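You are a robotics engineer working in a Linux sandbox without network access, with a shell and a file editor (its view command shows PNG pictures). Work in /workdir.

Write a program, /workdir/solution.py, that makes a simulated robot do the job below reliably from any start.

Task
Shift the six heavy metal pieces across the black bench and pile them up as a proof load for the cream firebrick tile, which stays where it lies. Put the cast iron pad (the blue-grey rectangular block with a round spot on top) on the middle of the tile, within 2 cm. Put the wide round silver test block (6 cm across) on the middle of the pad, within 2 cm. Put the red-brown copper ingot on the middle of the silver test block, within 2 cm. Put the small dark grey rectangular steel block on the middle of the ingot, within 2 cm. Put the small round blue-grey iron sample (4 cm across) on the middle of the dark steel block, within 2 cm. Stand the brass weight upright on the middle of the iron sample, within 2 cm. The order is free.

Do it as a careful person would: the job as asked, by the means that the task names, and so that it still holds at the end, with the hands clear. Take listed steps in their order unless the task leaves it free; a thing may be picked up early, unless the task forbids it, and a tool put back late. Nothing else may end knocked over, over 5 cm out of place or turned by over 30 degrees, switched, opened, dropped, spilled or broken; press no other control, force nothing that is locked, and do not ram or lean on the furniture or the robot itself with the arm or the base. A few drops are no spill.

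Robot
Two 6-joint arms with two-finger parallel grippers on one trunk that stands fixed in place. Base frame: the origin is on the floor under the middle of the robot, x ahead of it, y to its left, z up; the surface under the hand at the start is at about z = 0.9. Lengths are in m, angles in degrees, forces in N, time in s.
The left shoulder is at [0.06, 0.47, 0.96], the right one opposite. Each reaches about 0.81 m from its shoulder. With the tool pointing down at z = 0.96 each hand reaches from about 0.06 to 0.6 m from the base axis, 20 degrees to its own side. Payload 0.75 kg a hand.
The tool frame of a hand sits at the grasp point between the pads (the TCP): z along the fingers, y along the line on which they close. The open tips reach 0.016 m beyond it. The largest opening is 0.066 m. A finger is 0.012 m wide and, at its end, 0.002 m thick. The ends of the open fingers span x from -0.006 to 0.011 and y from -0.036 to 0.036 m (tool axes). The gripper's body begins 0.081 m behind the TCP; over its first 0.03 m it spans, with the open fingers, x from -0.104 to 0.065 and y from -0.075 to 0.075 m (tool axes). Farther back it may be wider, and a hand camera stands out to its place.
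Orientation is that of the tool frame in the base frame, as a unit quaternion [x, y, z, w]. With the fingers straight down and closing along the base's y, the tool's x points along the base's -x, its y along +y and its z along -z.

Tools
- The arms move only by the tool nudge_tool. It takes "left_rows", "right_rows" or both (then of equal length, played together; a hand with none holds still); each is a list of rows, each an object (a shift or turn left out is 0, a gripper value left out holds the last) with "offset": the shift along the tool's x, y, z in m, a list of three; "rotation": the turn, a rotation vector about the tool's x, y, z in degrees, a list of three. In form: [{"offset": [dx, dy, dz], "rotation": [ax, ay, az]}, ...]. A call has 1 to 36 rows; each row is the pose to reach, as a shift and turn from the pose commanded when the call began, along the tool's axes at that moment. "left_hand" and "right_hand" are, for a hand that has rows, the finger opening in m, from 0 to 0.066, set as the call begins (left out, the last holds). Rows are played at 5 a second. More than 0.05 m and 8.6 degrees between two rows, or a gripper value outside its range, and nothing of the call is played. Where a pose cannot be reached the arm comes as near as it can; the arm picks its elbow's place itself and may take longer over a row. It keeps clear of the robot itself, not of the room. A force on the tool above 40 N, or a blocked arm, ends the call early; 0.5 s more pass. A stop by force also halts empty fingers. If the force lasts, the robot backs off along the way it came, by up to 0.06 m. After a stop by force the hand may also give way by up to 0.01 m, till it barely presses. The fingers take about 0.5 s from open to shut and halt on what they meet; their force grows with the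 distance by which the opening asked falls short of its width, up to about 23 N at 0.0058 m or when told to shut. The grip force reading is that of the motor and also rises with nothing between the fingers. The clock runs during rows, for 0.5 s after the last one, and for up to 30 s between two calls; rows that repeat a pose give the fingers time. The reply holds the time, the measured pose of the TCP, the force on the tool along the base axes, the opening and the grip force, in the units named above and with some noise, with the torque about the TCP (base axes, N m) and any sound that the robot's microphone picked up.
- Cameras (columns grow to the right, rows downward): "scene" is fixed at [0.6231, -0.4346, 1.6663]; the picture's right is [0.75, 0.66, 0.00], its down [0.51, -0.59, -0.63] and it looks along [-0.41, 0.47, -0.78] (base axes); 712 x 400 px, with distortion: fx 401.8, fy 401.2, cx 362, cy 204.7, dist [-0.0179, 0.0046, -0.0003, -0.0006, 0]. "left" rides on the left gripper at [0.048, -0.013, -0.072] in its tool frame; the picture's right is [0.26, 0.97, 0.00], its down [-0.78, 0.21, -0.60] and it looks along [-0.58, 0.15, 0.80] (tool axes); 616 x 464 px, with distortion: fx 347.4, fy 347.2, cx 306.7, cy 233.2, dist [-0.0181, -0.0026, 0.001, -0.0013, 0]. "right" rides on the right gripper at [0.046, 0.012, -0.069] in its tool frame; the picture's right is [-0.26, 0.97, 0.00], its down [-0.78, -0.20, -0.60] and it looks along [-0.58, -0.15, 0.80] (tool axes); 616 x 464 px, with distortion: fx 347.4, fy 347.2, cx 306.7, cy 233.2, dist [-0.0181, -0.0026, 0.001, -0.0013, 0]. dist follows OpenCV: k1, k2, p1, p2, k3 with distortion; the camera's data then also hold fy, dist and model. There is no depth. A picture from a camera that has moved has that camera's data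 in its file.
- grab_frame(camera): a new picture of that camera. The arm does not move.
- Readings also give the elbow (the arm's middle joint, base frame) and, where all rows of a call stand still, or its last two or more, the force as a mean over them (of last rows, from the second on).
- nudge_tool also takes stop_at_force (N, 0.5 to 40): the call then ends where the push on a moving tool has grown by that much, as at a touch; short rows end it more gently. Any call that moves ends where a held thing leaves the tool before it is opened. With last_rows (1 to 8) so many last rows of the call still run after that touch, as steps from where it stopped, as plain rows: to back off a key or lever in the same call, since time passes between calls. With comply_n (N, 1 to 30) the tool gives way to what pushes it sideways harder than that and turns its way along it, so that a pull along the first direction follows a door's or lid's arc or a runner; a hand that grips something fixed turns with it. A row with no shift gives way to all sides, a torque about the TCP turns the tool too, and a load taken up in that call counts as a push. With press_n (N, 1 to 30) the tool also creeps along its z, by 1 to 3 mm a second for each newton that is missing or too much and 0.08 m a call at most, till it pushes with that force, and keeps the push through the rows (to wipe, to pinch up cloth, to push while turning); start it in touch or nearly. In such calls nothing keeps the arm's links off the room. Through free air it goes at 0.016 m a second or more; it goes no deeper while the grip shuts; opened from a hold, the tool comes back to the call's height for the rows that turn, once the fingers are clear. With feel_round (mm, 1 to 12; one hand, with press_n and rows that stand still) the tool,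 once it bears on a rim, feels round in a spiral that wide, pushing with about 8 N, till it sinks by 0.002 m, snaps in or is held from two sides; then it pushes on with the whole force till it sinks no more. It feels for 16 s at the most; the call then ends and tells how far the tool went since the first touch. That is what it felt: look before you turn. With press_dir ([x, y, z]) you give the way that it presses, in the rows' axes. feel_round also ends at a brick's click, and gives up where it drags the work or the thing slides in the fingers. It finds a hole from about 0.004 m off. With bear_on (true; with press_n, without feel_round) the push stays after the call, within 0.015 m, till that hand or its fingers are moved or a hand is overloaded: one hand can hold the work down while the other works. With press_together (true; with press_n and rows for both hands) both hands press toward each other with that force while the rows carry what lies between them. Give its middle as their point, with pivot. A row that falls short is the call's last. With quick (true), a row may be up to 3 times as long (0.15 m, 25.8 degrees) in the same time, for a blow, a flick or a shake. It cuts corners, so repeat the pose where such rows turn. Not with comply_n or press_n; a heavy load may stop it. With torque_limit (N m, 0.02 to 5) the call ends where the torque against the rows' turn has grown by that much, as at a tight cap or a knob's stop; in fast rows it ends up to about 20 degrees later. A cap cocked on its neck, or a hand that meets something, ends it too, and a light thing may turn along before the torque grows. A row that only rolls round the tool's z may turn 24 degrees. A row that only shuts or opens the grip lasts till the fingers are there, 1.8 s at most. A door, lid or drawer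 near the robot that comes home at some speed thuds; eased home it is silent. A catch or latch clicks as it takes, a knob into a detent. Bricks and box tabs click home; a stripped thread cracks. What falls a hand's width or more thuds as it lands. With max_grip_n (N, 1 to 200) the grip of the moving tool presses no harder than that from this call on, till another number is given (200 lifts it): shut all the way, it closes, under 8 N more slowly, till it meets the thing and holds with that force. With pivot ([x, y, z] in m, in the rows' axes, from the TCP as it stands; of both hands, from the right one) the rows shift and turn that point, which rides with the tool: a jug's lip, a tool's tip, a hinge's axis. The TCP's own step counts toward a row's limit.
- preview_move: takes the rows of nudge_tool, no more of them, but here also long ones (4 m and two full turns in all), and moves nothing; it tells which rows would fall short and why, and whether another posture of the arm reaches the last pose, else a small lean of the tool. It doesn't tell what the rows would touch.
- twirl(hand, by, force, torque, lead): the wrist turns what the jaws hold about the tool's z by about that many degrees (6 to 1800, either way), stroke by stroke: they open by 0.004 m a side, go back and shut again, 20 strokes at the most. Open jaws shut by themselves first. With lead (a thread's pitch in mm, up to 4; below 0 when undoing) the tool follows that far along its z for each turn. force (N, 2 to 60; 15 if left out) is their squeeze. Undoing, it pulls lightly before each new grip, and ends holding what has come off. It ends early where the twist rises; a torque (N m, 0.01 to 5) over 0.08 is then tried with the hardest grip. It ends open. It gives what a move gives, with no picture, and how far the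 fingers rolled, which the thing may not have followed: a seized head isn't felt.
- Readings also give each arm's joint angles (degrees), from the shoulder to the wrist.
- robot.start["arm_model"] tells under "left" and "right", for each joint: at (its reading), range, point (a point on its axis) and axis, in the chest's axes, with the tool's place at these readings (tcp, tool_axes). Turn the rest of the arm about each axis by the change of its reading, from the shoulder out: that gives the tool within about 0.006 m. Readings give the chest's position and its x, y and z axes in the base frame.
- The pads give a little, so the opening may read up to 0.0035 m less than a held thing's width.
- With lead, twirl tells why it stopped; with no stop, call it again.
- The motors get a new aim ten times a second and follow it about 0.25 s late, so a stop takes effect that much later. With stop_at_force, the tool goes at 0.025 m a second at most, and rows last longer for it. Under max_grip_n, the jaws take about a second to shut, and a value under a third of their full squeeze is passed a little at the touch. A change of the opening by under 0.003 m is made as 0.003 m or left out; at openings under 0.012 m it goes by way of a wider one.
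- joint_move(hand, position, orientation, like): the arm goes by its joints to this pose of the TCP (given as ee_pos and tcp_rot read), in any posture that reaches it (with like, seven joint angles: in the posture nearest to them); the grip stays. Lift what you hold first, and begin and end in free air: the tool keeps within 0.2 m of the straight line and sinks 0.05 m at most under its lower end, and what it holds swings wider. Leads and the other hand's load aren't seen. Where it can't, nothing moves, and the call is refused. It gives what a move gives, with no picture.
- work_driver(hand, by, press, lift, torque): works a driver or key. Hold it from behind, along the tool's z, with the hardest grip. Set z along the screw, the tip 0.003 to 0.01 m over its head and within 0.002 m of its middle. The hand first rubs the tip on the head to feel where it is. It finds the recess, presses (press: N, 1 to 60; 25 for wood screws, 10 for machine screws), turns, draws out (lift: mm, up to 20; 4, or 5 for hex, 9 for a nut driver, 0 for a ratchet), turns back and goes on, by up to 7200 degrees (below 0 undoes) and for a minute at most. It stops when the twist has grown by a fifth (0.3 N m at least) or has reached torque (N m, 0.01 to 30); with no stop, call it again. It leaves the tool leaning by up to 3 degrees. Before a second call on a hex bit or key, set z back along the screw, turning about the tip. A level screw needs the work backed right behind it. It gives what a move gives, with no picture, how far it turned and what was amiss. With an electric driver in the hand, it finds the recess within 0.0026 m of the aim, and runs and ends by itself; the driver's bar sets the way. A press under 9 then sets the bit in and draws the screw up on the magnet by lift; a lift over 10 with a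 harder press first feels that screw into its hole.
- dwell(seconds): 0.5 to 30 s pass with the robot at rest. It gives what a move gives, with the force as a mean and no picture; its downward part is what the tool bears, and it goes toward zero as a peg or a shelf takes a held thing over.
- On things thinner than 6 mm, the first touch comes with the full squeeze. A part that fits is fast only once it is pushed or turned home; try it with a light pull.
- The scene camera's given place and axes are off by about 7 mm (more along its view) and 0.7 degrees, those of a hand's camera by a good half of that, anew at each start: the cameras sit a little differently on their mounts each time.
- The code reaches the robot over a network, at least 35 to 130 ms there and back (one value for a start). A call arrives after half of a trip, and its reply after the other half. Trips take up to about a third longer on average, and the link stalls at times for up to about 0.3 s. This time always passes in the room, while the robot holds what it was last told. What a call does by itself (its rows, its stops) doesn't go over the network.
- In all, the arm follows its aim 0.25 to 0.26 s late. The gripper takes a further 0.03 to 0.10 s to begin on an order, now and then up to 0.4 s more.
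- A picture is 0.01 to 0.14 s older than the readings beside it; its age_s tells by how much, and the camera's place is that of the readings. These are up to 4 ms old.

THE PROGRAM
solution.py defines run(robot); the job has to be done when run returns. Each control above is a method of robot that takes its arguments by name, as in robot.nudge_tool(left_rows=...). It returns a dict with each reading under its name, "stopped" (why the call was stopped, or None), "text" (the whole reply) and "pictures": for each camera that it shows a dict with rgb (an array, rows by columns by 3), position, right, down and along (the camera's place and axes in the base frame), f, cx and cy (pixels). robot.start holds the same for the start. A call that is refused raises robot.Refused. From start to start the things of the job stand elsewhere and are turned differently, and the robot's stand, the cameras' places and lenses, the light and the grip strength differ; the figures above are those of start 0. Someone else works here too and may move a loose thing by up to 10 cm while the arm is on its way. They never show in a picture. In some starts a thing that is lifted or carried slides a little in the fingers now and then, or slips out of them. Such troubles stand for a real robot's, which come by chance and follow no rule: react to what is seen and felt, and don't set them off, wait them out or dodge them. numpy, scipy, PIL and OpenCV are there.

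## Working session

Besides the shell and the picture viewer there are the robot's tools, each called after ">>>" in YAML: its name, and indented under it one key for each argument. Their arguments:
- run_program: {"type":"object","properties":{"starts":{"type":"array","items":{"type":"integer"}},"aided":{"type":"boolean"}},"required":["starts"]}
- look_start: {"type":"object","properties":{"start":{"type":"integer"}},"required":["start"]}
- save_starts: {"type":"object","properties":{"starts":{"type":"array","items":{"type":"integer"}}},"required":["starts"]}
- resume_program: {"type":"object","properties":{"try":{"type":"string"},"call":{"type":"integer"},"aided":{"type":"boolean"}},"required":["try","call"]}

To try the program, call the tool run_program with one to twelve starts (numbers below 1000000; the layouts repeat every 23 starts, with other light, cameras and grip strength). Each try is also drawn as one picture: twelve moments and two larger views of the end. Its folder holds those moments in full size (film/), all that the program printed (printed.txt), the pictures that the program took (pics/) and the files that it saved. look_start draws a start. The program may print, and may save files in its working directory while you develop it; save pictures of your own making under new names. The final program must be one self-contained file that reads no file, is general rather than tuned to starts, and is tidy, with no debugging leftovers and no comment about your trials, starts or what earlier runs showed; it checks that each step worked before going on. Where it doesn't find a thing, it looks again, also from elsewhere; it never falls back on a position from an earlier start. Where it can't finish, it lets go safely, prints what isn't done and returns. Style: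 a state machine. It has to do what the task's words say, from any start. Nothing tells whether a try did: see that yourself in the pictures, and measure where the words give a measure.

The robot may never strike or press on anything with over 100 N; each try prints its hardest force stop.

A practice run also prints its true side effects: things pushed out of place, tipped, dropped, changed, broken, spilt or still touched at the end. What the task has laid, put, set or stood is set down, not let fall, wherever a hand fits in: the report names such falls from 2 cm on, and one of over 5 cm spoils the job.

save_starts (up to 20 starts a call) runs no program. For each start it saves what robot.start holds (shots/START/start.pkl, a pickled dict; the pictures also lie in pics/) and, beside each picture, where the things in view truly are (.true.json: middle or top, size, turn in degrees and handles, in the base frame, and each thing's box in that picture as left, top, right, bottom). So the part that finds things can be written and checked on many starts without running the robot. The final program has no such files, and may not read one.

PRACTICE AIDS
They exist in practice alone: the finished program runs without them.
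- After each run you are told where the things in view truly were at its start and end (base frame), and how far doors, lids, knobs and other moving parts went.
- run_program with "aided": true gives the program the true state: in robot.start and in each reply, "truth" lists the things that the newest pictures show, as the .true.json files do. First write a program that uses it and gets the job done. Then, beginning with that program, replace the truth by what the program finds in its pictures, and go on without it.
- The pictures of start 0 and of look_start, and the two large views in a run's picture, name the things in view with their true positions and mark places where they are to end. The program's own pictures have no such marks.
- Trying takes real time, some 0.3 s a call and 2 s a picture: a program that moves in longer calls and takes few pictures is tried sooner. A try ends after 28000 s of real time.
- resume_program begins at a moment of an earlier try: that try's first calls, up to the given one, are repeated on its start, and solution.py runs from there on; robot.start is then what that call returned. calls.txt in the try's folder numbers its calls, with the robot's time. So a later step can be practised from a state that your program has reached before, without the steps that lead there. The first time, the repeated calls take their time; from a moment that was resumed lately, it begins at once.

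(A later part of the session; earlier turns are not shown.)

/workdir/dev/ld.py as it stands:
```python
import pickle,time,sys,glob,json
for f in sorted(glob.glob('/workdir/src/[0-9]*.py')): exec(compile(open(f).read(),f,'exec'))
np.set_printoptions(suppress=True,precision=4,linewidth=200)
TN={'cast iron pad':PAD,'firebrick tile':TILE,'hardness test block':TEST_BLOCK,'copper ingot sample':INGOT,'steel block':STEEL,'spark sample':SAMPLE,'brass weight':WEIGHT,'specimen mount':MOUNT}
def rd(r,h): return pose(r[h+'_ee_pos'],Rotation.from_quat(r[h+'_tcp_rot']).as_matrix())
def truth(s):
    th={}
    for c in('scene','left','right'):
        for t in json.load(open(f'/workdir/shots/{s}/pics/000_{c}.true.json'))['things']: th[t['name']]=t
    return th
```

```bash
cd /workdir; cat dev/xp.py; echo ------; cat dev/sab.py; echo -----; cat dev/tr.sh; cat dev/sm.py; ls runs | tail -12
```

```text
# python dev/xp.py RUN CALL STATE [experiment.py]: build a solution.py that goes on from a snapshot
import sys,pickle,base64,zlib,glob
run,call,state=sys.argv[1:4]
snaps=pickle.load(open(f'/workdir/runs/{run}/snaps.pkl','rb'))
if (int(call),state) not in snaps: print([k for k in snaps if abs(k[0]-int(call))<25]);sys.exit()
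code=''.join(open(f).read() for f in sorted(glob.glob('/workdir/src/[0-9]*.py')))+open('/workdir/dev/tail.py').read()
code+='\nSNAP=%r\ndef main(rec):\n    job=unsnap(zlib.decompress(base64.b64decode(SNAP)),rec);experiment(job)\n'%base64.b64encode(zlib.compress(snaps[int(call),state]))
code+=open(sys.argv[4]).read() if len(sys.argv)>4 else 'def experiment(job): job.run(State.%s)\n'%state.upper()
open('/workdir/solution.py','w').write(code);print('built')
------

# ---- dev: upset pieces on purpose, to test the recovery
def main(rec):
    job = Job(rec); rng = np.random.default_rng(int(1e4 * rec.start['left_ee_pos'][0]) + int(np.array(rec.start['pictures']['left']['rgb']).sum()))
    modes = {k: rng.choice(MODES[k.name.split()[-1] if k is not TEST_BLOCK else 'test']) for k in PILE[1:]}; D('  MODES', *modes.values())
    nt, rel, car = Planner.next_transfer, Job.release, Job.carry
    def next_transfer(self, piece, goal):
        k = piece.kind; spots = self.spots(piece); goals = []
        if modes[k] in ('side', 'invert') and piece.standing:
            T = turn(Z, YAWS) @ k.tilted(X, 90 * DEG); goals = [Goal(base=spots[rng.integers(len(spots))].base @ T[rng.integers(len(T))]) for _ in range(14)]
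        elif modes[k] == 'invert': goals = [Goal(base=s.base @ k.flip) for s in spots]
        ok = [t for t in self.best(piece, piece.frame, goals) if t.cost < 12 and (k.body.round or abs(t.end[2, 1]) > .999)] if goals else []
        if ok: D('  SABOTAGE'); self.sab = True; return ok[0]
        return nt(self, piece, goal)
    def release(self):
        out = rel(self); p = self.piece
        if self.planner.__dict__.pop('sab', 0) and (modes[p.kind] == 'side' or p.frame[2, 2] < -.9):
            modes[p.kind] = 'none'; D('  FORGET', p.kind.name, 1000 * p.place, p.frame[:3, 2].round(2) * 10)
            p.put(pose([*(p.place + rng.normal(0, .02, 2)), 0]), BENCH, 0.01); p.doubts = 1
        return out
    def carry(self):
        k = self.piece.kind; mode = modes[k]; h = self.hand
        if mode == 'lean':
            sp = Space(self.world, h.arm); cur = h.tool @ np.linalg.inv(self.held); opts = []
            for o in self.world.known():
                if o.level == BENCH and o.kind is not MOUNT and o.kind is not WEIGHT:
                    rim, nrm = o.kind.body.rim(0.02)
                    for p in carried(o.frame, rim + nrm * k.body.width * rng.uniform(.12, .3)):
                        tool = pose([*p[:2], o.top + 0.021], cur[:3, :3]) @ self.held
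                        if (p[:2] > self.world.bench_area()[0] + .06).all() and sp.stroke_costs(sweep(tool[None], .02 * Z), .066, load_of(k, self.held))[0] < 8: opts.append(tool)
            for i in rng.permutation(len(opts))[:4]:
                if self.travel(opts[i]): break
        if mode == 'drop':
            s = best_setting(Space(self.world, h.arm), k, self.held, self.transfer.goal, h.tool)
            path = Space(self.world, h.arm).route(h.tool, shifted(self.transfer.goal.frame @ s.turned @ self.held, ABOVE * Z), h.opening, load_of(k, self.held))
            pts = np.concatenate([line(a, b, .01, 5 * DEG) for a, b in zip([h.tool, *path], path)]); self.travel(pts[int(rng.uniform(.1, .6) * len(pts))])
        if mode in ('lean', 'drop'):
            modes[k] = 'none'; D('  DROP', mode, k.name, 1000 * (h.tool @ np.linalg.inv(self.held))[:3, 3]); h.set_opening(0.066); raise Halted('dev drop')
        return car(self)
    Planner.next_transfer, Job.release, Job.carry = next_transfer, release, carry
    job.run()
MODES = dict(pad=['lean', 'drop'], test=['lean', 'drop'], ingot=['lean', 'drop'], block=['lean', 'drop'], sample=['invert', 'lean'], weight=['none', 'drop'])
-----
for d in /workdir/runs/$1_*; do echo "--- $(basename $d)"; grep -E "plan|MODES|DROP|SABOT|FORGET|found|!!|Error" $d/trace.txt | sed -E 's/ imb [0-9.]+ open [0-9]+ stroke \[[^]]*\]//' | cut -c1-150; done
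import sys,glob,re
for d in sys.argv[1:]:
  for f in sorted(glob.glob(f'/workdir/runs/{d}*/trace.txt')):
    T=open(f).read().split('\n');print(f.split('/')[-2],T[[i for i,l in enumerate(T) if l.startswith('==')][-1]])
    for i,l in enumerate(T):
        if l.startswith('==') : n=l.split()[2]
        if l.startswith('!!') or 'Error' in l: print('   ',n,l[:170])
        elif l.startswith('  plan') and (float(l.split('cost')[1].split()[0])>5 or l.endswith(']')): print('   ',n,l[:170])
020_start29
020_start30
020_start31
020_start32
020_start33
020_start34
021_start35
021_start36
022_start37
022_start38
022_start39
023_start37
```

```bash
cd /workdir; export OMP_NUM_THREADS=1 OPENBLAS_NUM_THREADS=1; python dev/xp.py 022_start37 76 choose
```

```text
built
```

>>> resume_program:
  try: "022_start37"
  call: 76

```text
start 37: the program ran to its end; ended at 185 s after 7 calls; force stops 0; side effects: none; picture: runs/024_start37/film.png
truly, at the start (base frame, m): cast iron pad middle [0.399, -0.083, 0.91], turned -90.0 degrees; firebrick tile middle [0.309, -0.047, 0.916], turned 97.0 degrees; hardness test block middle [0.32, 0.074, 0.907], turned -167.0 degrees; copper ingot sample middle [0.486, -0.22, 0.911], turned -90.0 degrees; steel block middle [0.341, 0.173, 0.912], turned 154.0 degrees; spark sample middle [0.353, 0.238, 0.909], turned 12.0 degrees; brass weight middle [0.538, -0.079, 0.929], turned 64.0 degrees; metallurgical microscope photo button middle [0.384, 0.098, 0.946], slid to -0.0 (shut 0.0, open 0.004); microscope lamp knob middle [0.379, 0.16, 0.94], turned to 0.0 degrees (shut 0.0, open 120.0); metallurgical microscope power switch middle [0.385, 0.05, 0.941], turned to -0.0 degrees (shut 0.0, open 24.0); focus knob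 middle [0.46, 0.01, 0.948], turned to 0.0 degrees (shut 0.0, open 270.0); specimen mount middle [0.32, 0.302, 0.91], turned -110.0 degrees; objective turret middle [0.617, 0.108, 1.017], turned to 0.0 degrees (shut 0.0, open 120.0); specimen dryer heat switch middle [0.455, 0.42, 0.943], turned to -0.0 degrees (shut 0.0, open 24.0); dishes drawer middle [0.515, 0.07, 0.764], slid to 0.0 (shut 0.0, open 0.44); specimen dryer power switch middle [0.455, 0.47, 0.943], turned to -0.0 degrees (shut 0.0, open 24.0)
truly, at the end (base frame, m): cast iron pad middle [0.38, -0.058, 0.91], turned -91.0 degrees; firebrick tile middle [0.305, -0.047, 0.916], turned 93.0 degrees; hardness test block middle [0.32, 0.074, 0.907], turned -167.0 degrees; copper ingot sample middle [0.486, -0.22, 0.911], turned -90.0 degrees; steel block middle [0.341, 0.173, 0.912], turned 154.0 degrees; spark sample middle [0.353, 0.238, 0.909], turned 12.0 degrees; brass weight middle [0.538, -0.079, 0.929], turned 64.0 degrees; specimen dryer power switch middle [0.455, 0.47, 0.943], turned to -0.0 degrees (shut 0.0, open 24.0); ultrasonic bath power switch middle [0.444, 0.597, 0.945], turned to -0.0 degrees (shut 0.0, open 24.0); specimen dryer heat switch middle [0.455, 0.42, 0.943], turned to -0.0 degrees (shut 0.0, open 24.0); ultrasonic bath start button middle [0.444, 0.638, 0.952], slid to -0.0 (shut 0.0, open 0.004); specimen mount middle [0.32, 0.302, 0.91], turned -110.0 degrees; bath timer knob middle [0.438, 0.695, 0.943], turned to 0.0 degrees (shut 0.0, open 120.0); dryer fan middle [0.55, 0.43, 0.982], turned to 0.0 degrees (shut 0.0, open 360.0); microscope lamp knob middle [0.379, 0.16, 0.94], turned to 0.0 degrees (shut 0.0, open 120.0)
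truly, parts that move: metallurgical microscope photo button slides from 0 (shut) to 4 (open) mm: -0 at the start, -0 to -0 on the way, -0 at the end; microscope lamp knob turns from 0 (shut) to 120 (open) degrees: 0 at the start, 0 to 0 on the way, 0 at the end; metallurgical microscope power switch turns from 0 (shut) to 24 (open) degrees: -0 at the start, -0 to -0 on the way, -0 at the end; focus knob turns from 0 (shut) to 270 (open) degrees: 0 at the start, 0 to 0 on the way, 0 at the end; objective turret turns from 0 (shut) to 120 (open) degrees: 0 at the start, 0 to 0 on the way, 0 at the end; specimen dryer heat switch turns from 0 (shut) to 24 (open) degrees: -0 at the start, -0 to -0 on the way, -0 at the end; dishes drawer slides from 0 (shut) to 440 (open) mm: 0 at the start, 0 to 0 on the way, 0 at the end; specimen dryer power switch turns from 0 (shut) to 24 (open) degrees: -0 at the start, -0 to -0 on the way, -0 at the end
There is no way to move the cast iron pad.
There is no way to move the cast iron pad.
There is no way to move the cast iron pad.
There is no way to move the cast iron pad.
Not on the pile: cast iron pad, silver test block, copper ingot, steel block, iron sample, brass weight.
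```

```bash
cd /workdir; cat runs/024_start37/trace.txt | cut -c1-220; head -60 runs/022_start37/trace.txt | cut -c1-200 | grep -vE "move|look" 
```

```text
== choose #1 t=137
!! There is no way to move the cast iron pad.
== search #1 t=137
  move r 1 to [ 372.2  -93.2 1026.9] miss [ 0.7 -0.2  0.2] ang 0.1
  look#2 firt:S0.3 casp:S0.3 silb:S0.2 steb:S0.2 iros:S0.3 braw:S0.3 spem:S0.4 
  found cast iron pad True [376.9 -57.2 900. ] [ 0.  0. 10.]
== choose #3 t=139
!! There is no way to move the cast iron pad.
== search #3 t=139
  move r 1 to [ 372.5  -93.4 1026.9] miss [-1.2 -0.5 -0.4] ang 0.3
  look#4 firt:S0.3 casp:S0.4 silb:S0.5 steb:S0.6 iros:S0.6 braw:S0.6 spem:S0.6 
  found cast iron pad True [377.1 -57.4 900. ] [ 0.  0. 10.]
== choose #5 t=153
!! There is no way to move the cast iron pad.
== search #5 t=153
  move r 1 to [ 372.8  -93.5 1026.8] miss [0.7 1.5 4.1] ang 0.8
  look#6 firt:S0.3 casp:S0.1 silb:S0.2 steb:S0.2 iros:S0.3 braw:S0.1 spem:S0.3 
  found cast iron pad True [377.2 -57.4 900. ] [ 0.  0. 10.]
== choose #7 t=167
!! There is no way to move the cast iron pad.
== give_up #7 t=167
== finish #7 t=167
  move r 1 to [ 245.  -498.1 1160. ] miss [ 0.6 -0.4 -0.7] ang 0.1
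  MODES drop lean lean drop invert drop
== survey #1 t=0
  world firebrick [303.6 -46.7 900. ] cast [393.7 -82.9 900. ] silver [314.3  74.1 900. ] copper [ 481.1 -220.2  900. ] steel [334.9 172.9 900. ] iron [347.1 237.8 900. ] brass [532.2 -79.  900. ] spe
== choose #51 t=69
  plan cast iron pad right cost 7.9 yaw 90 tilt 20 imb 2.8 open 58 stroke [ -0. -45.   0.] to [ 393.7 -127.9] 
== approach #51 t=69
!! The cast iron pad does not show where it is expected.
== choose #61 t=101
== search #61 t=101
  found cast iron pad True [462.3 -93.1 900. ] [-0.  0. 10.]
== choose #63 t=103
  plan cast iron pad right cost 4.5 yaw 95 tilt 40 imb 0.0 open 62 stroke [ 0.  0. 30.] to firebrick tile 
== approach #63 t=103
== grip #69 t=124
== lift #70 t=126
  DROP drop cast iron pad [379.4 -65.2 948.9]
== recover #74 t=134
== choose #75 t=134
== search #75 t=134
  found cast iron pad True [376.6 -57.1 900. ] [ 0.  0. 10.]
== choose #77 t=137
  plan cast iron pad right cost 125.2 yaw -91 tilt -60 imb 0.0 open 66 stroke [ 0.  0. 30.] to firebrick tile 
== approach #77 t=137
```

View /workdir/runs/024_start37/film.png

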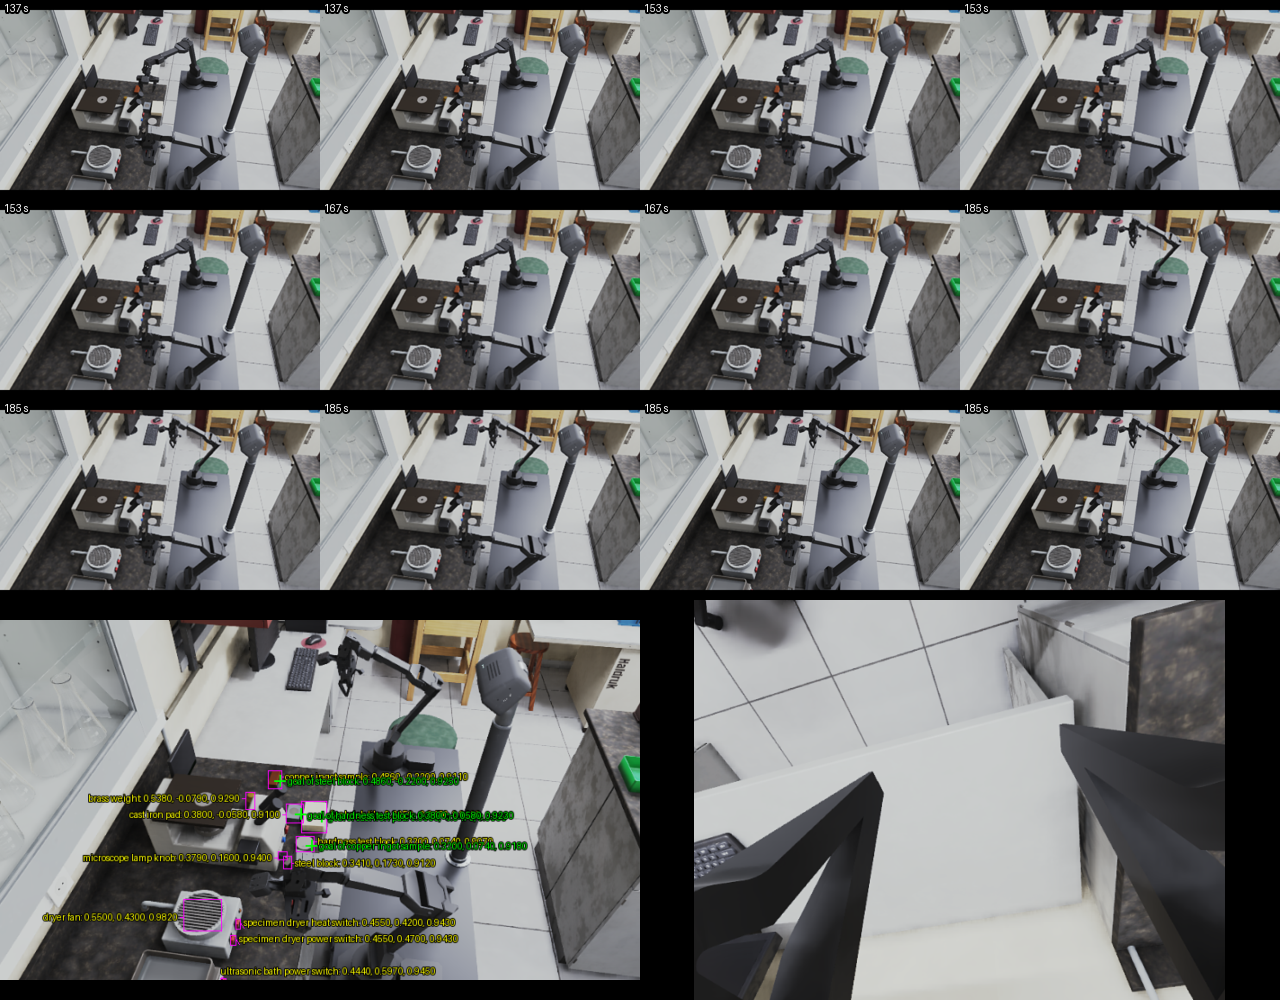

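```bash
cd /workdir; cat dev/sn.py; cat src/3_belief.py
```

```text
# load a Job snapshot offline: job=load(run,call,state)
exec(open('/workdir/dev/ld.py').read());exec(open('/workdir/dev/tail.py').read())
import __main__
class Fake:
    class Refused(Exception): pass
def load(run,call,state):
    S=pickle.load(open(f'/workdir/runs/{run}/snaps.pkl','rb'))
    if (call,state) not in S: print([k for k in S if abs(k[0]-call)<25])
    return unsnap(S[call,state],Fake())
def logof(run): return pickle.load(open(f'/workdir/runs/{run}/log.pkl','rb'))
def viewof(job,L,i,hand=None):
    hand=hand or [h for h in job.hands if h.side==L[i][1]['camera']][0]
    j=max(k for k in range(i) if isinstance(L[k][2],dict) and hand.side+'_ee_pos' in L[k][2] and L[k][0]!='grab_frame')
    hand.note(L[j][2]);v=View(L[i][2]['pictures'][hand.side],hand.joints);hand.calibration.aim(v);v.cover_fingers(hand.tool,hand.opening);return v
def draw(v,sets,scale=1.0):
    im=cv2.resize(np.clip(v.image[...,::-1],0,255).astype(np.uint8),None,fx=scale,fy=scale)
    for (k,fr),c in zip(sets,[(0,255,0),(0,0,255),(255,0,0),(0,255,255),(255,0,255)]*9):
        for p in v.pixels(v.outline_of(k,())(fr).points): cv2.circle(im,tuple((p*scale).round().astype(int).tolist()),1,c,-1)
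    return im


# ------------------------------------------------------------------ what is known

class Filter:
    """A Kalman filter whose state grows as things are entered. As the model
    is not linear, a share of each step remains in doubt."""
    CURVATURE = 0.05

    def __init__(self):
        self.mean = np.zeros(0)
        self.spread = np.zeros((0, 0))

    def enter(self, count):
        slot = np.arange(count) + len(self.mean)
        self.mean = np.pad(self.mean, (0, count))
        self.spread = np.pad(self.spread, (0, count))
        return slot

    def restart(self, slot, values, spread):
        self.mean[slot] = values
        self.spread[slot] = 0
        self.spread[:, slot] = 0
        self.spread[np.ix_(slot, slot)] = spread

    def fade(self, slot, kept, deviation):
        """Let these values wander: only the kept share of them lasts."""
        self.mean[slot] *= kept
        self.spread[slot] *= kept
        self.spread[:, slot] *= kept
        self.spread[slot, slot] += (1 - kept ** 2) * deviation ** 2

    def update(self, sensitivity, fit):
        gain = np.linalg.solve(fit.expected, sensitivity @ self.spread).T
        step = gain @ fit.twist
        self.mean += step
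        self.spread -= gain @ (fit.expected - fit.spread) @ gain.T
        self.spread = (self.spread + self.spread.T) / 2 + np.diag((self.CURVATURE * step) ** 2)


class Calibration:
    """Where a hand and its camera truly are. Each joint's reading is off by a
    constant, by a share of its angle, by a give under weight and by a small
    rest that changes with the posture; the camera sits askew on its mount."""
    DEVIATIONS = np.r_[np.full(6, 2.5 * DEG), np.full(6, 0.012),
                       np.array([0.01, 0.1, 0.2, 0.4, 0.4, 0.2]) * DEG, np.full(6, 0.15 * DEG)]
    USUAL = np.array([0, 50, 60, 0, 85, 0]) * DEG

    def __init__(self, kalman, arm, mount):
        self.kalman, self.arm, self.nominal_mount = kalman, arm, mount
        self.joint_slot, self.mount_slot = kalman.enter(24), kalman.enter(6)
        self.load = 0.0
        self.pictured = self.USUAL
        kalman.restart(self.joint_slot, 0, np.diag(self.DEVIATIONS ** 2))

    def terms(self, joints):
        torque = sum(self.arm.torques(joints, self.load))
        return np.hstack([np.eye(6), np.diag(joints - self.USUAL), np.diag(torque), np.eye(6)])

    def error(self, joints):
        return self.terms(joints) @ self.kalman.mean[self.joint_slot]

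    def tool(self, joints):
        """The true pose of the tool at these joint readings."""
        return self.arm.tool(joints + self.error(joints))

    def readings(self, tool):
        """The joint readings at which the tool truly has this pose."""
        true = self.arm.solve(tool)
        return true - self.error(true - self.error(true))

    def mount(self):
        return self.nominal_mount @ twisted(np.eye(4), self.kalman.mean[self.mount_slot])

    def aim(self, view):
        view.camera = self.tool(view.joints) @ self.mount()

    def visit(self, view):
        """Forget the errors that belong to the posture of the last picture."""
        kept = np.exp(-np.linalg.norm(view.joints - self.pictured) / 0.6)
        self.kalman.fade(self.joint_slot[18:], kept, self.DEVIATIONS[18:])
        self.pictured = view.joints

    def sensitivity(self, view, point):
        """How a thing at that point seems to move as the filter's state changes."""
        joints = view.joints
        result = np.zeros((6, len(self.kalman.mean)))
        result[:, self.joint_slot] = -self.arm.jacobian(joints + self.error(joints), point) @ self.terms(joints)
        result[:, self.mount_slot] = -lever(point - view.eye) @ np.kron(np.eye(2), view.camera[:3, :3])
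        return result

    def find_mount(self, views):
        """Measure the camera's mount by the open fingers, which stay sharp in
        the mean of pictures from several places. Tells whether that worked."""
        mean = copy.copy(views[0])
        mean.image = np.mean([view.image for view in views], axis=0)
        mean.camera = np.eye(4)
        fit = fit_fingers(mean, self.nominal_mount)
        twist = twist_between(np.eye(4), np.linalg.inv(fit.frame))
        self.kalman.restart(self.mount_slot, twist, fit.spread + np.diag([2.5e-7] * 3 + [0] * 3))
        return fit.match > 0.6


def freedom(kind, frame, deviation):
    """The covariance of a thing's twist. Only one that leans can tilt or rise."""
    leaning = kind.leans(frame)
    spins = kind.body.round and abs(frame[2, 2]) > 0.99
    return np.diag([deviation, deviation, 0.004 * leaning, 10 * DEG * leaning, 10 * DEG * leaning,
                    15 * deviation * (not spins)]) ** 2


class Thing:
    """A loose thing. It has a posture on a level; the twist from there to its frame is in the filter."""

    def __init__(self, kalman, kind):
        self.kalman, self.kind, self.slot = kalman, kind, kalman.enter(6)
        self.level, self.posture = BENCH, np.eye(4)
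        self.known, self.doubts = False, 0

    @property
    def place(self):
        return self.kalman.mean[self.slot[:2]]

    @property
    def frame(self):
        return twisted(shifted(self.posture, self.level * Z), self.kalman.mean[self.slot])

    @property
    def standing(self):
        return upright(self.posture)

    @property
    def body_top(self):
        return carried(self.frame, self.kind.body.hull())[:, 2].max()

    @property
    def top(self):
        return self.level + self.kind.height if self.standing else self.body_top

    def solids(self, shrink=0.0):
        return [placed(part.solid(shrink), self.frame) for part in self.kind.parts]

    def nearest_alike(self, frame):
        """Of the frames that look the same as this one, the nearest to the thing's."""
        if self.kind.reversible and frame[2, 2] < 0.3 and frame[:3, 2] @ self.frame[:3, 2] < 0:
            frame = frame @ self.kind.flip
        angle = heading(np.linalg.inv(frame) @ self.frame)
        return frame @ turn(Z, angle if self.kind.body.round else np.pi * round(angle / np.pi))

    def put(self, frame, level, deviation, leaning=False):
        self.level = level
        self.posture = shifted(frame, -np.r_[frame[:2, 3], level]) if leaning else self.kind.at_rest(frame)
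        self.kalman.restart(self.slot, np.r_[frame[:2, 3], 0, 0, 0, 0], freedom(self.kind, self.posture, deviation))
        self.known, self.doubts = True, 0


class Sight(Enum):
    SEEN = auto()
    MISSING = auto()
    OUT_OF_VIEW = auto()


class World:
    """The things on the bench, as the hand cameras have shown them."""
    ANCHORS = (TILE, TEST_BLOCK, PAD, STEEL, SAMPLE)

    def __init__(self):
        self.kalman = Filter()
        self.things = {kind: Thing(self.kalman, kind) for kind in PILE + (MOUNT,)}
        self.microscope_slot = self.kalman.enter(2)
        self.microscope_known = False

    @property
    def microscope(self):
        return np.r_[self.kalman.mean[self.microscope_slot], BENCH]

    def known(self, *without):
        return [thing for thing in self.things.values() if thing.known and thing not in without]

    def lying_on(self, thing):
        """The things that are piled over this one, the lowest first."""
        above = [other for other in self.known(thing) if other.level > thing.top - 0.001
                 and np.linalg.norm(other.place - thing.place) < thing.kind.body.length / 2 + 0.01]
        return sorted(above, key=lambda other: other.level)

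    def fixed_solids(self):
        if not self.microscope_known:
            return []
        return [placed(solid, pose(self.microscope)) for solid in fixtures()]

    def blockers(self, without=None):
        """What may hide a thing. Another's solid is cut off a little above its
        foot and below its top, so that it does not hide what it touches."""
        solids = self.fixed_solids()
        for thing in self.known(without):
            for solid in thing.solids(-0.0015):
                solid[np.abs(solid[:, 2]) > 0.9, 3] += 0.003
                solids.append(solid)
        return solids

    def study(self, calibration, view, extra_blockers=(), held=None, sought=None):
        """Measure all things in the view; search it for those not where expected.
        The sought thing is searched for in every posture."""
        calibration.visit(view)
        sights = {}
        things = [thing for thing in self.things.values() if thing is not held]
        for thing in things:
            sights[thing.kind] = self.follow(calibration, view, thing, extra_blockers)
        for thing in things:
            lost = not thing.known or thing.doubts > 0 or self.unsure(calibration, view)
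            if thing is sought or lost and sights[thing.kind] is not Sight.SEEN:
                if self.search(calibration, view, thing, extra_blockers, thing is sought):
                    sights[thing.kind] = Sight.SEEN
        if not self.unsure(calibration, view):
            self.find_microscope(calibration, view)
        return sights

    def survey(self, calibration, views):
        """Study a hand's first pictures. One thing must first show how the hand's
        readings err; it is trusted if several others then fit too. Tells whether they do."""
        saved = self.state()
        for kind, first in product(self.ANCHORS, views):
            calibration.visit(first)
            if self.search(calibration, first, self.things[kind], ()):
                seen = set()
                for view in (first, *views, *views):
                    sights = self.study(calibration, view)
                    seen |= {kind for kind, sight in sights.items() if sight is Sight.SEEN}
                if len(seen) >= 3 and not self.unsure(calibration, first):
                    return True
                self.restore(saved)
        return False

    def state(self):
        return (self.kalman.mean.copy(), self.kalman.spread.copy(), self.microscope_known,
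                [(thing.level, thing.posture, thing.known, thing.doubts) for thing in self.things.values()])

    def restore(self, state):
        mean, spread, self.microscope_known, records = state
        self.kalman.mean, self.kalman.spread = mean.copy(), spread.copy()
        for thing, record in zip(self.things.values(), records):
            thing.level, thing.posture, thing.known, thing.doubts = record

    def open_spots(self):
        """Points spread over the free bench, for a search."""
        low, high = self.bench_area()
        spots = np.mgrid[low[0] + 0.05:high[0] - 0.1:0.15, low[1] + 0.07:high[1] - 0.1:0.15, BENCH + 0.02:1:1]
        return [spot for spot in spots.reshape(3, -1).T
                if all((solid[:, :3] @ spot + solid[:, 3]).max() > 0.02 for solid in self.fixed_solids())]

    def unsure(self, calibration, view):
        """Whether the camera's height and slant are known too poorly for a search on one level."""
        tilt = calibration.sensitivity(view, view.eye)[2:5]
        deviations = np.sqrt(np.diag(tilt @ self.kalman.spread @ tilt.T))
        return bool((deviations > [0.006, 1.5 * DEG, 1.5 * DEG]).any())

    def expectation(self, calibration, view, thing, frame, anew):
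        """The sensitivity of a thing's apparent pose and the covariance of that pose."""
        sensitivity = calibration.sensitivity(view, frame[:3, 3])
        sight = frame[:3, 3] - view.eye
        noise = np.diag([0.0005] * 3 + [0.4 * DEG + 3 * thing.kind.body.bevel] * 3) ** 2
        noise[:3, :3] += np.outer(sight, sight) * (0.0004 / thing.kind.body.length) ** 2
        if anew:
            noise += freedom(thing.kind, frame, 0.03)
        else:
            sensitivity[:, thing.slot] = np.eye(6)
        return sensitivity, sensitivity @ self.kalman.spread @ sensitivity.T + noise

    def follow(self, calibration, view, thing, extra_blockers, start=None):
        """Measure a thing near where it is expected."""
        if not thing.known or (start is None and self.unsure(calibration, view)):
            return Sight.OUT_OF_VIEW
        calibration.aim(view)
        blockers = self.blockers(thing) + list(extra_blockers)
        outline = view.outline_of(thing.kind, blockers)
        share = outline(thing.frame if start is None else start).share
        if share < 0.25:
            return Sight.OUT_OF_VIEW
        sensitivity, expected = self.expectation(calibration, view, thing, thing.frame, False)
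        fit = view.fit(outline, thing.frame, expected, start, None if start is None else 4)
        plain = fit and fit.surprise < 12 and fit.both > 0.65 + fit.surprise / 100
        if plain or (fit and fit.match > 0.66 and fit.surprise < 30
                     and view.has_colour(thing.kind, fit.frame, blockers)):
            self.kalman.update(sensitivity, fit)
            calibration.aim(view)
            thing.doubts = 0
            return Sight.SEEN
        edge_on = unit(view.eye - np.r_[thing.place, thing.body_top])[2] < 0.2
        if share < 0.45 or edge_on:
            return Sight.OUT_OF_VIEW
        thing.doubts += 1
        return Sight.MISSING

    def bench_area(self):
        if not self.microscope_known:
            return WORK_AREA
        return np.array([self.microscope[:2] + [BENCH_FRONT, BENCH_RIGHT], WORK_AREA[1]])

    def supports(self, thing):
        """The levels that the thing may lie on, each with its area."""
        result = [(BENCH, self.bench_area())]
        if thing.kind in PILE[1:]:
            for other in self.known(thing):
                if other.kind is TILE or other.level > BENCH:
                    reach = other.kind.body.length / 2 + 0.008
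                    result.append((other.top, other.place + np.array([[-reach], [reach]])))
        return result

    def gap(self, thing, points):
        """How far the points are from all else that is surely there; below zero inside it."""
        solids = self.fixed_solids() + [solid for other in self.known(thing) if other.doubts == 0
                                        for solid in other.solids()]
        return min(((points @ solid[:, :3].T + solid[:, 3]).max(1).min() for solid in solids), default=np.inf)

    def possible(self, thing, frame, leaning):
        """Whether the thing could lie so: not inside something else, and not leaning on nothing."""
        hull = thing.kind.hull()
        if self.gap(thing, carried(frame, hull * [0.6, 0.6, 0.5] + thing.kind.height / 4 * Z)) < 0:
            return False
        return not leaning or thing.kind.leans(frame) and self.gap(thing, carried(frame, hull)) < 0.008

    def guesses(self, view, thing, unsure, tumbled):
        """The levels and frames at which the thing most likely lies in the view."""
        result = []
        for candidates in (view.candidates, view.tumbled_candidates)[:1 + tumbled]:
            found = []
            for level, area in self.supports(thing)[:1 if unsure else None]:
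                for height in level + np.arange(-0.03, 0.031, 0.012) if unsure else (level,):
                    if view.eye[2] > height + thing.kind.body.top + 0.015:
                        found += [(score, level, start) for score, start in candidates(thing.kind, height, area)]
            result += [entry[1:] for entry in sorted(found, key=lambda entry: -entry[0])[:8]]
        return result

    def search(self, calibration, view, thing, extra_blockers, tumbled=False):
        """Look for a thing all over the view, and enter it where it is found."""
        kind = thing.kind
        calibration.aim(view)
        unsure = self.unsure(calibration, view)
        if unsure and kind not in self.ANCHORS[:None if thing.known else 3]:
            return False
        blockers = self.blockers(thing) + list(extra_blockers)
        outline = view.outline_of(kind, blockers)
        best, best_merit = None, 0.0
        for level, start in self.guesses(view, thing, unsure, tumbled and kind in PILE[1:] and not unsure):
            leaning = kind.leans(start)
            frame = on_level(start, level) if unsure else start
            expected = self.expectation(calibration, view, thing, frame, True)[1]
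            reach = int(np.clip((3.0 if unsure else 1.5) / np.linalg.norm(start[:3, 3] - view.eye), 5, 16))
            fit = view.fit(outline, frame, expected, start, reach)
            if fit is None or fit.match < 0.82 or fit.surprise > (16 if unsure else 25):
                continue
            if unsure:
                sound = fit.both > 0.8 and fit.share > 0.85
            else:
                sound = (fit.both > 0.72 and fit.share > 0.58 and np.trace(fit.spread[:2, :2]) < 0.006 ** 2
                         and self.possible(thing, fit.frame if leaning else on_level(fit.frame, frame[2, 3]), leaning))
            merit = fit.both + fit.share / 4 - fit.surprise / 200 - 0.05 * leaning
            if (sound and merit > best_merit and view.has_colour(kind, fit.frame, blockers)
                    and view.stands_out(kind, fit.frame, blockers, level == BENCH and not leaning)):
                best, best_merit = (level, thing.nearest_alike(fit.frame), leaning), merit
        if best is None:
            return False
        level, frame, leaning = best
        if thing.known and level == thing.level:
            if self.follow(calibration, view, thing, extra_blockers, frame) is Sight.SEEN:
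                return True
            if unsure:
                return False
        for rider in self.lying_on(thing) if thing.known and thing.standing else ():
            rider.put(frame @ np.linalg.inv(thing.frame) @ rider.frame, rider.level + level - thing.level, 0.005)
        thing.put(frame, level, 0.03, leaning)
        return self.follow(calibration, view, thing, extra_blockers, frame) is Sight.SEEN

    def find_microscope(self, calibration, view):
        """Measure the microscope's place by its blue button."""
        for pixel in view.blue_buttons():
            point = view.at_height(pixel[None], BENCH + BLUE_BUTTON[2])[0]
            if not self.microscope_known and ((point[:2] > WORK_AREA[0]) & (point[:2] < WORK_AREA[1])).all():
                self.kalman.restart(self.microscope_slot, (point - BLUE_BUTTON)[:2], np.eye(2) * 0.03 ** 2)
                self.microscope_known = True
            button = self.microscope + BLUE_BUTTON
            ray = view.rays(pixel[None])[0]
            sensitivity = calibration.sensitivity(view, button)[:3]
            sensitivity[:2, self.microscope_slot] = np.eye(2)
            expected = sensitivity @ self.kalman.spread @ sensitivity.T + np.eye(3) * 0.002 ** 2
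            information = (np.eye(3) - np.outer(ray, ray)) / 0.001 ** 2
            spread = np.linalg.inv(np.linalg.inv(expected) + information)
            fit = Fit(None, spread @ information @ (view.eye - button), expected, spread)
            if self.microscope_known and fit.surprise < 12:
                self.kalman.update(sensitivity, fit)
                calibration.aim(view)
```

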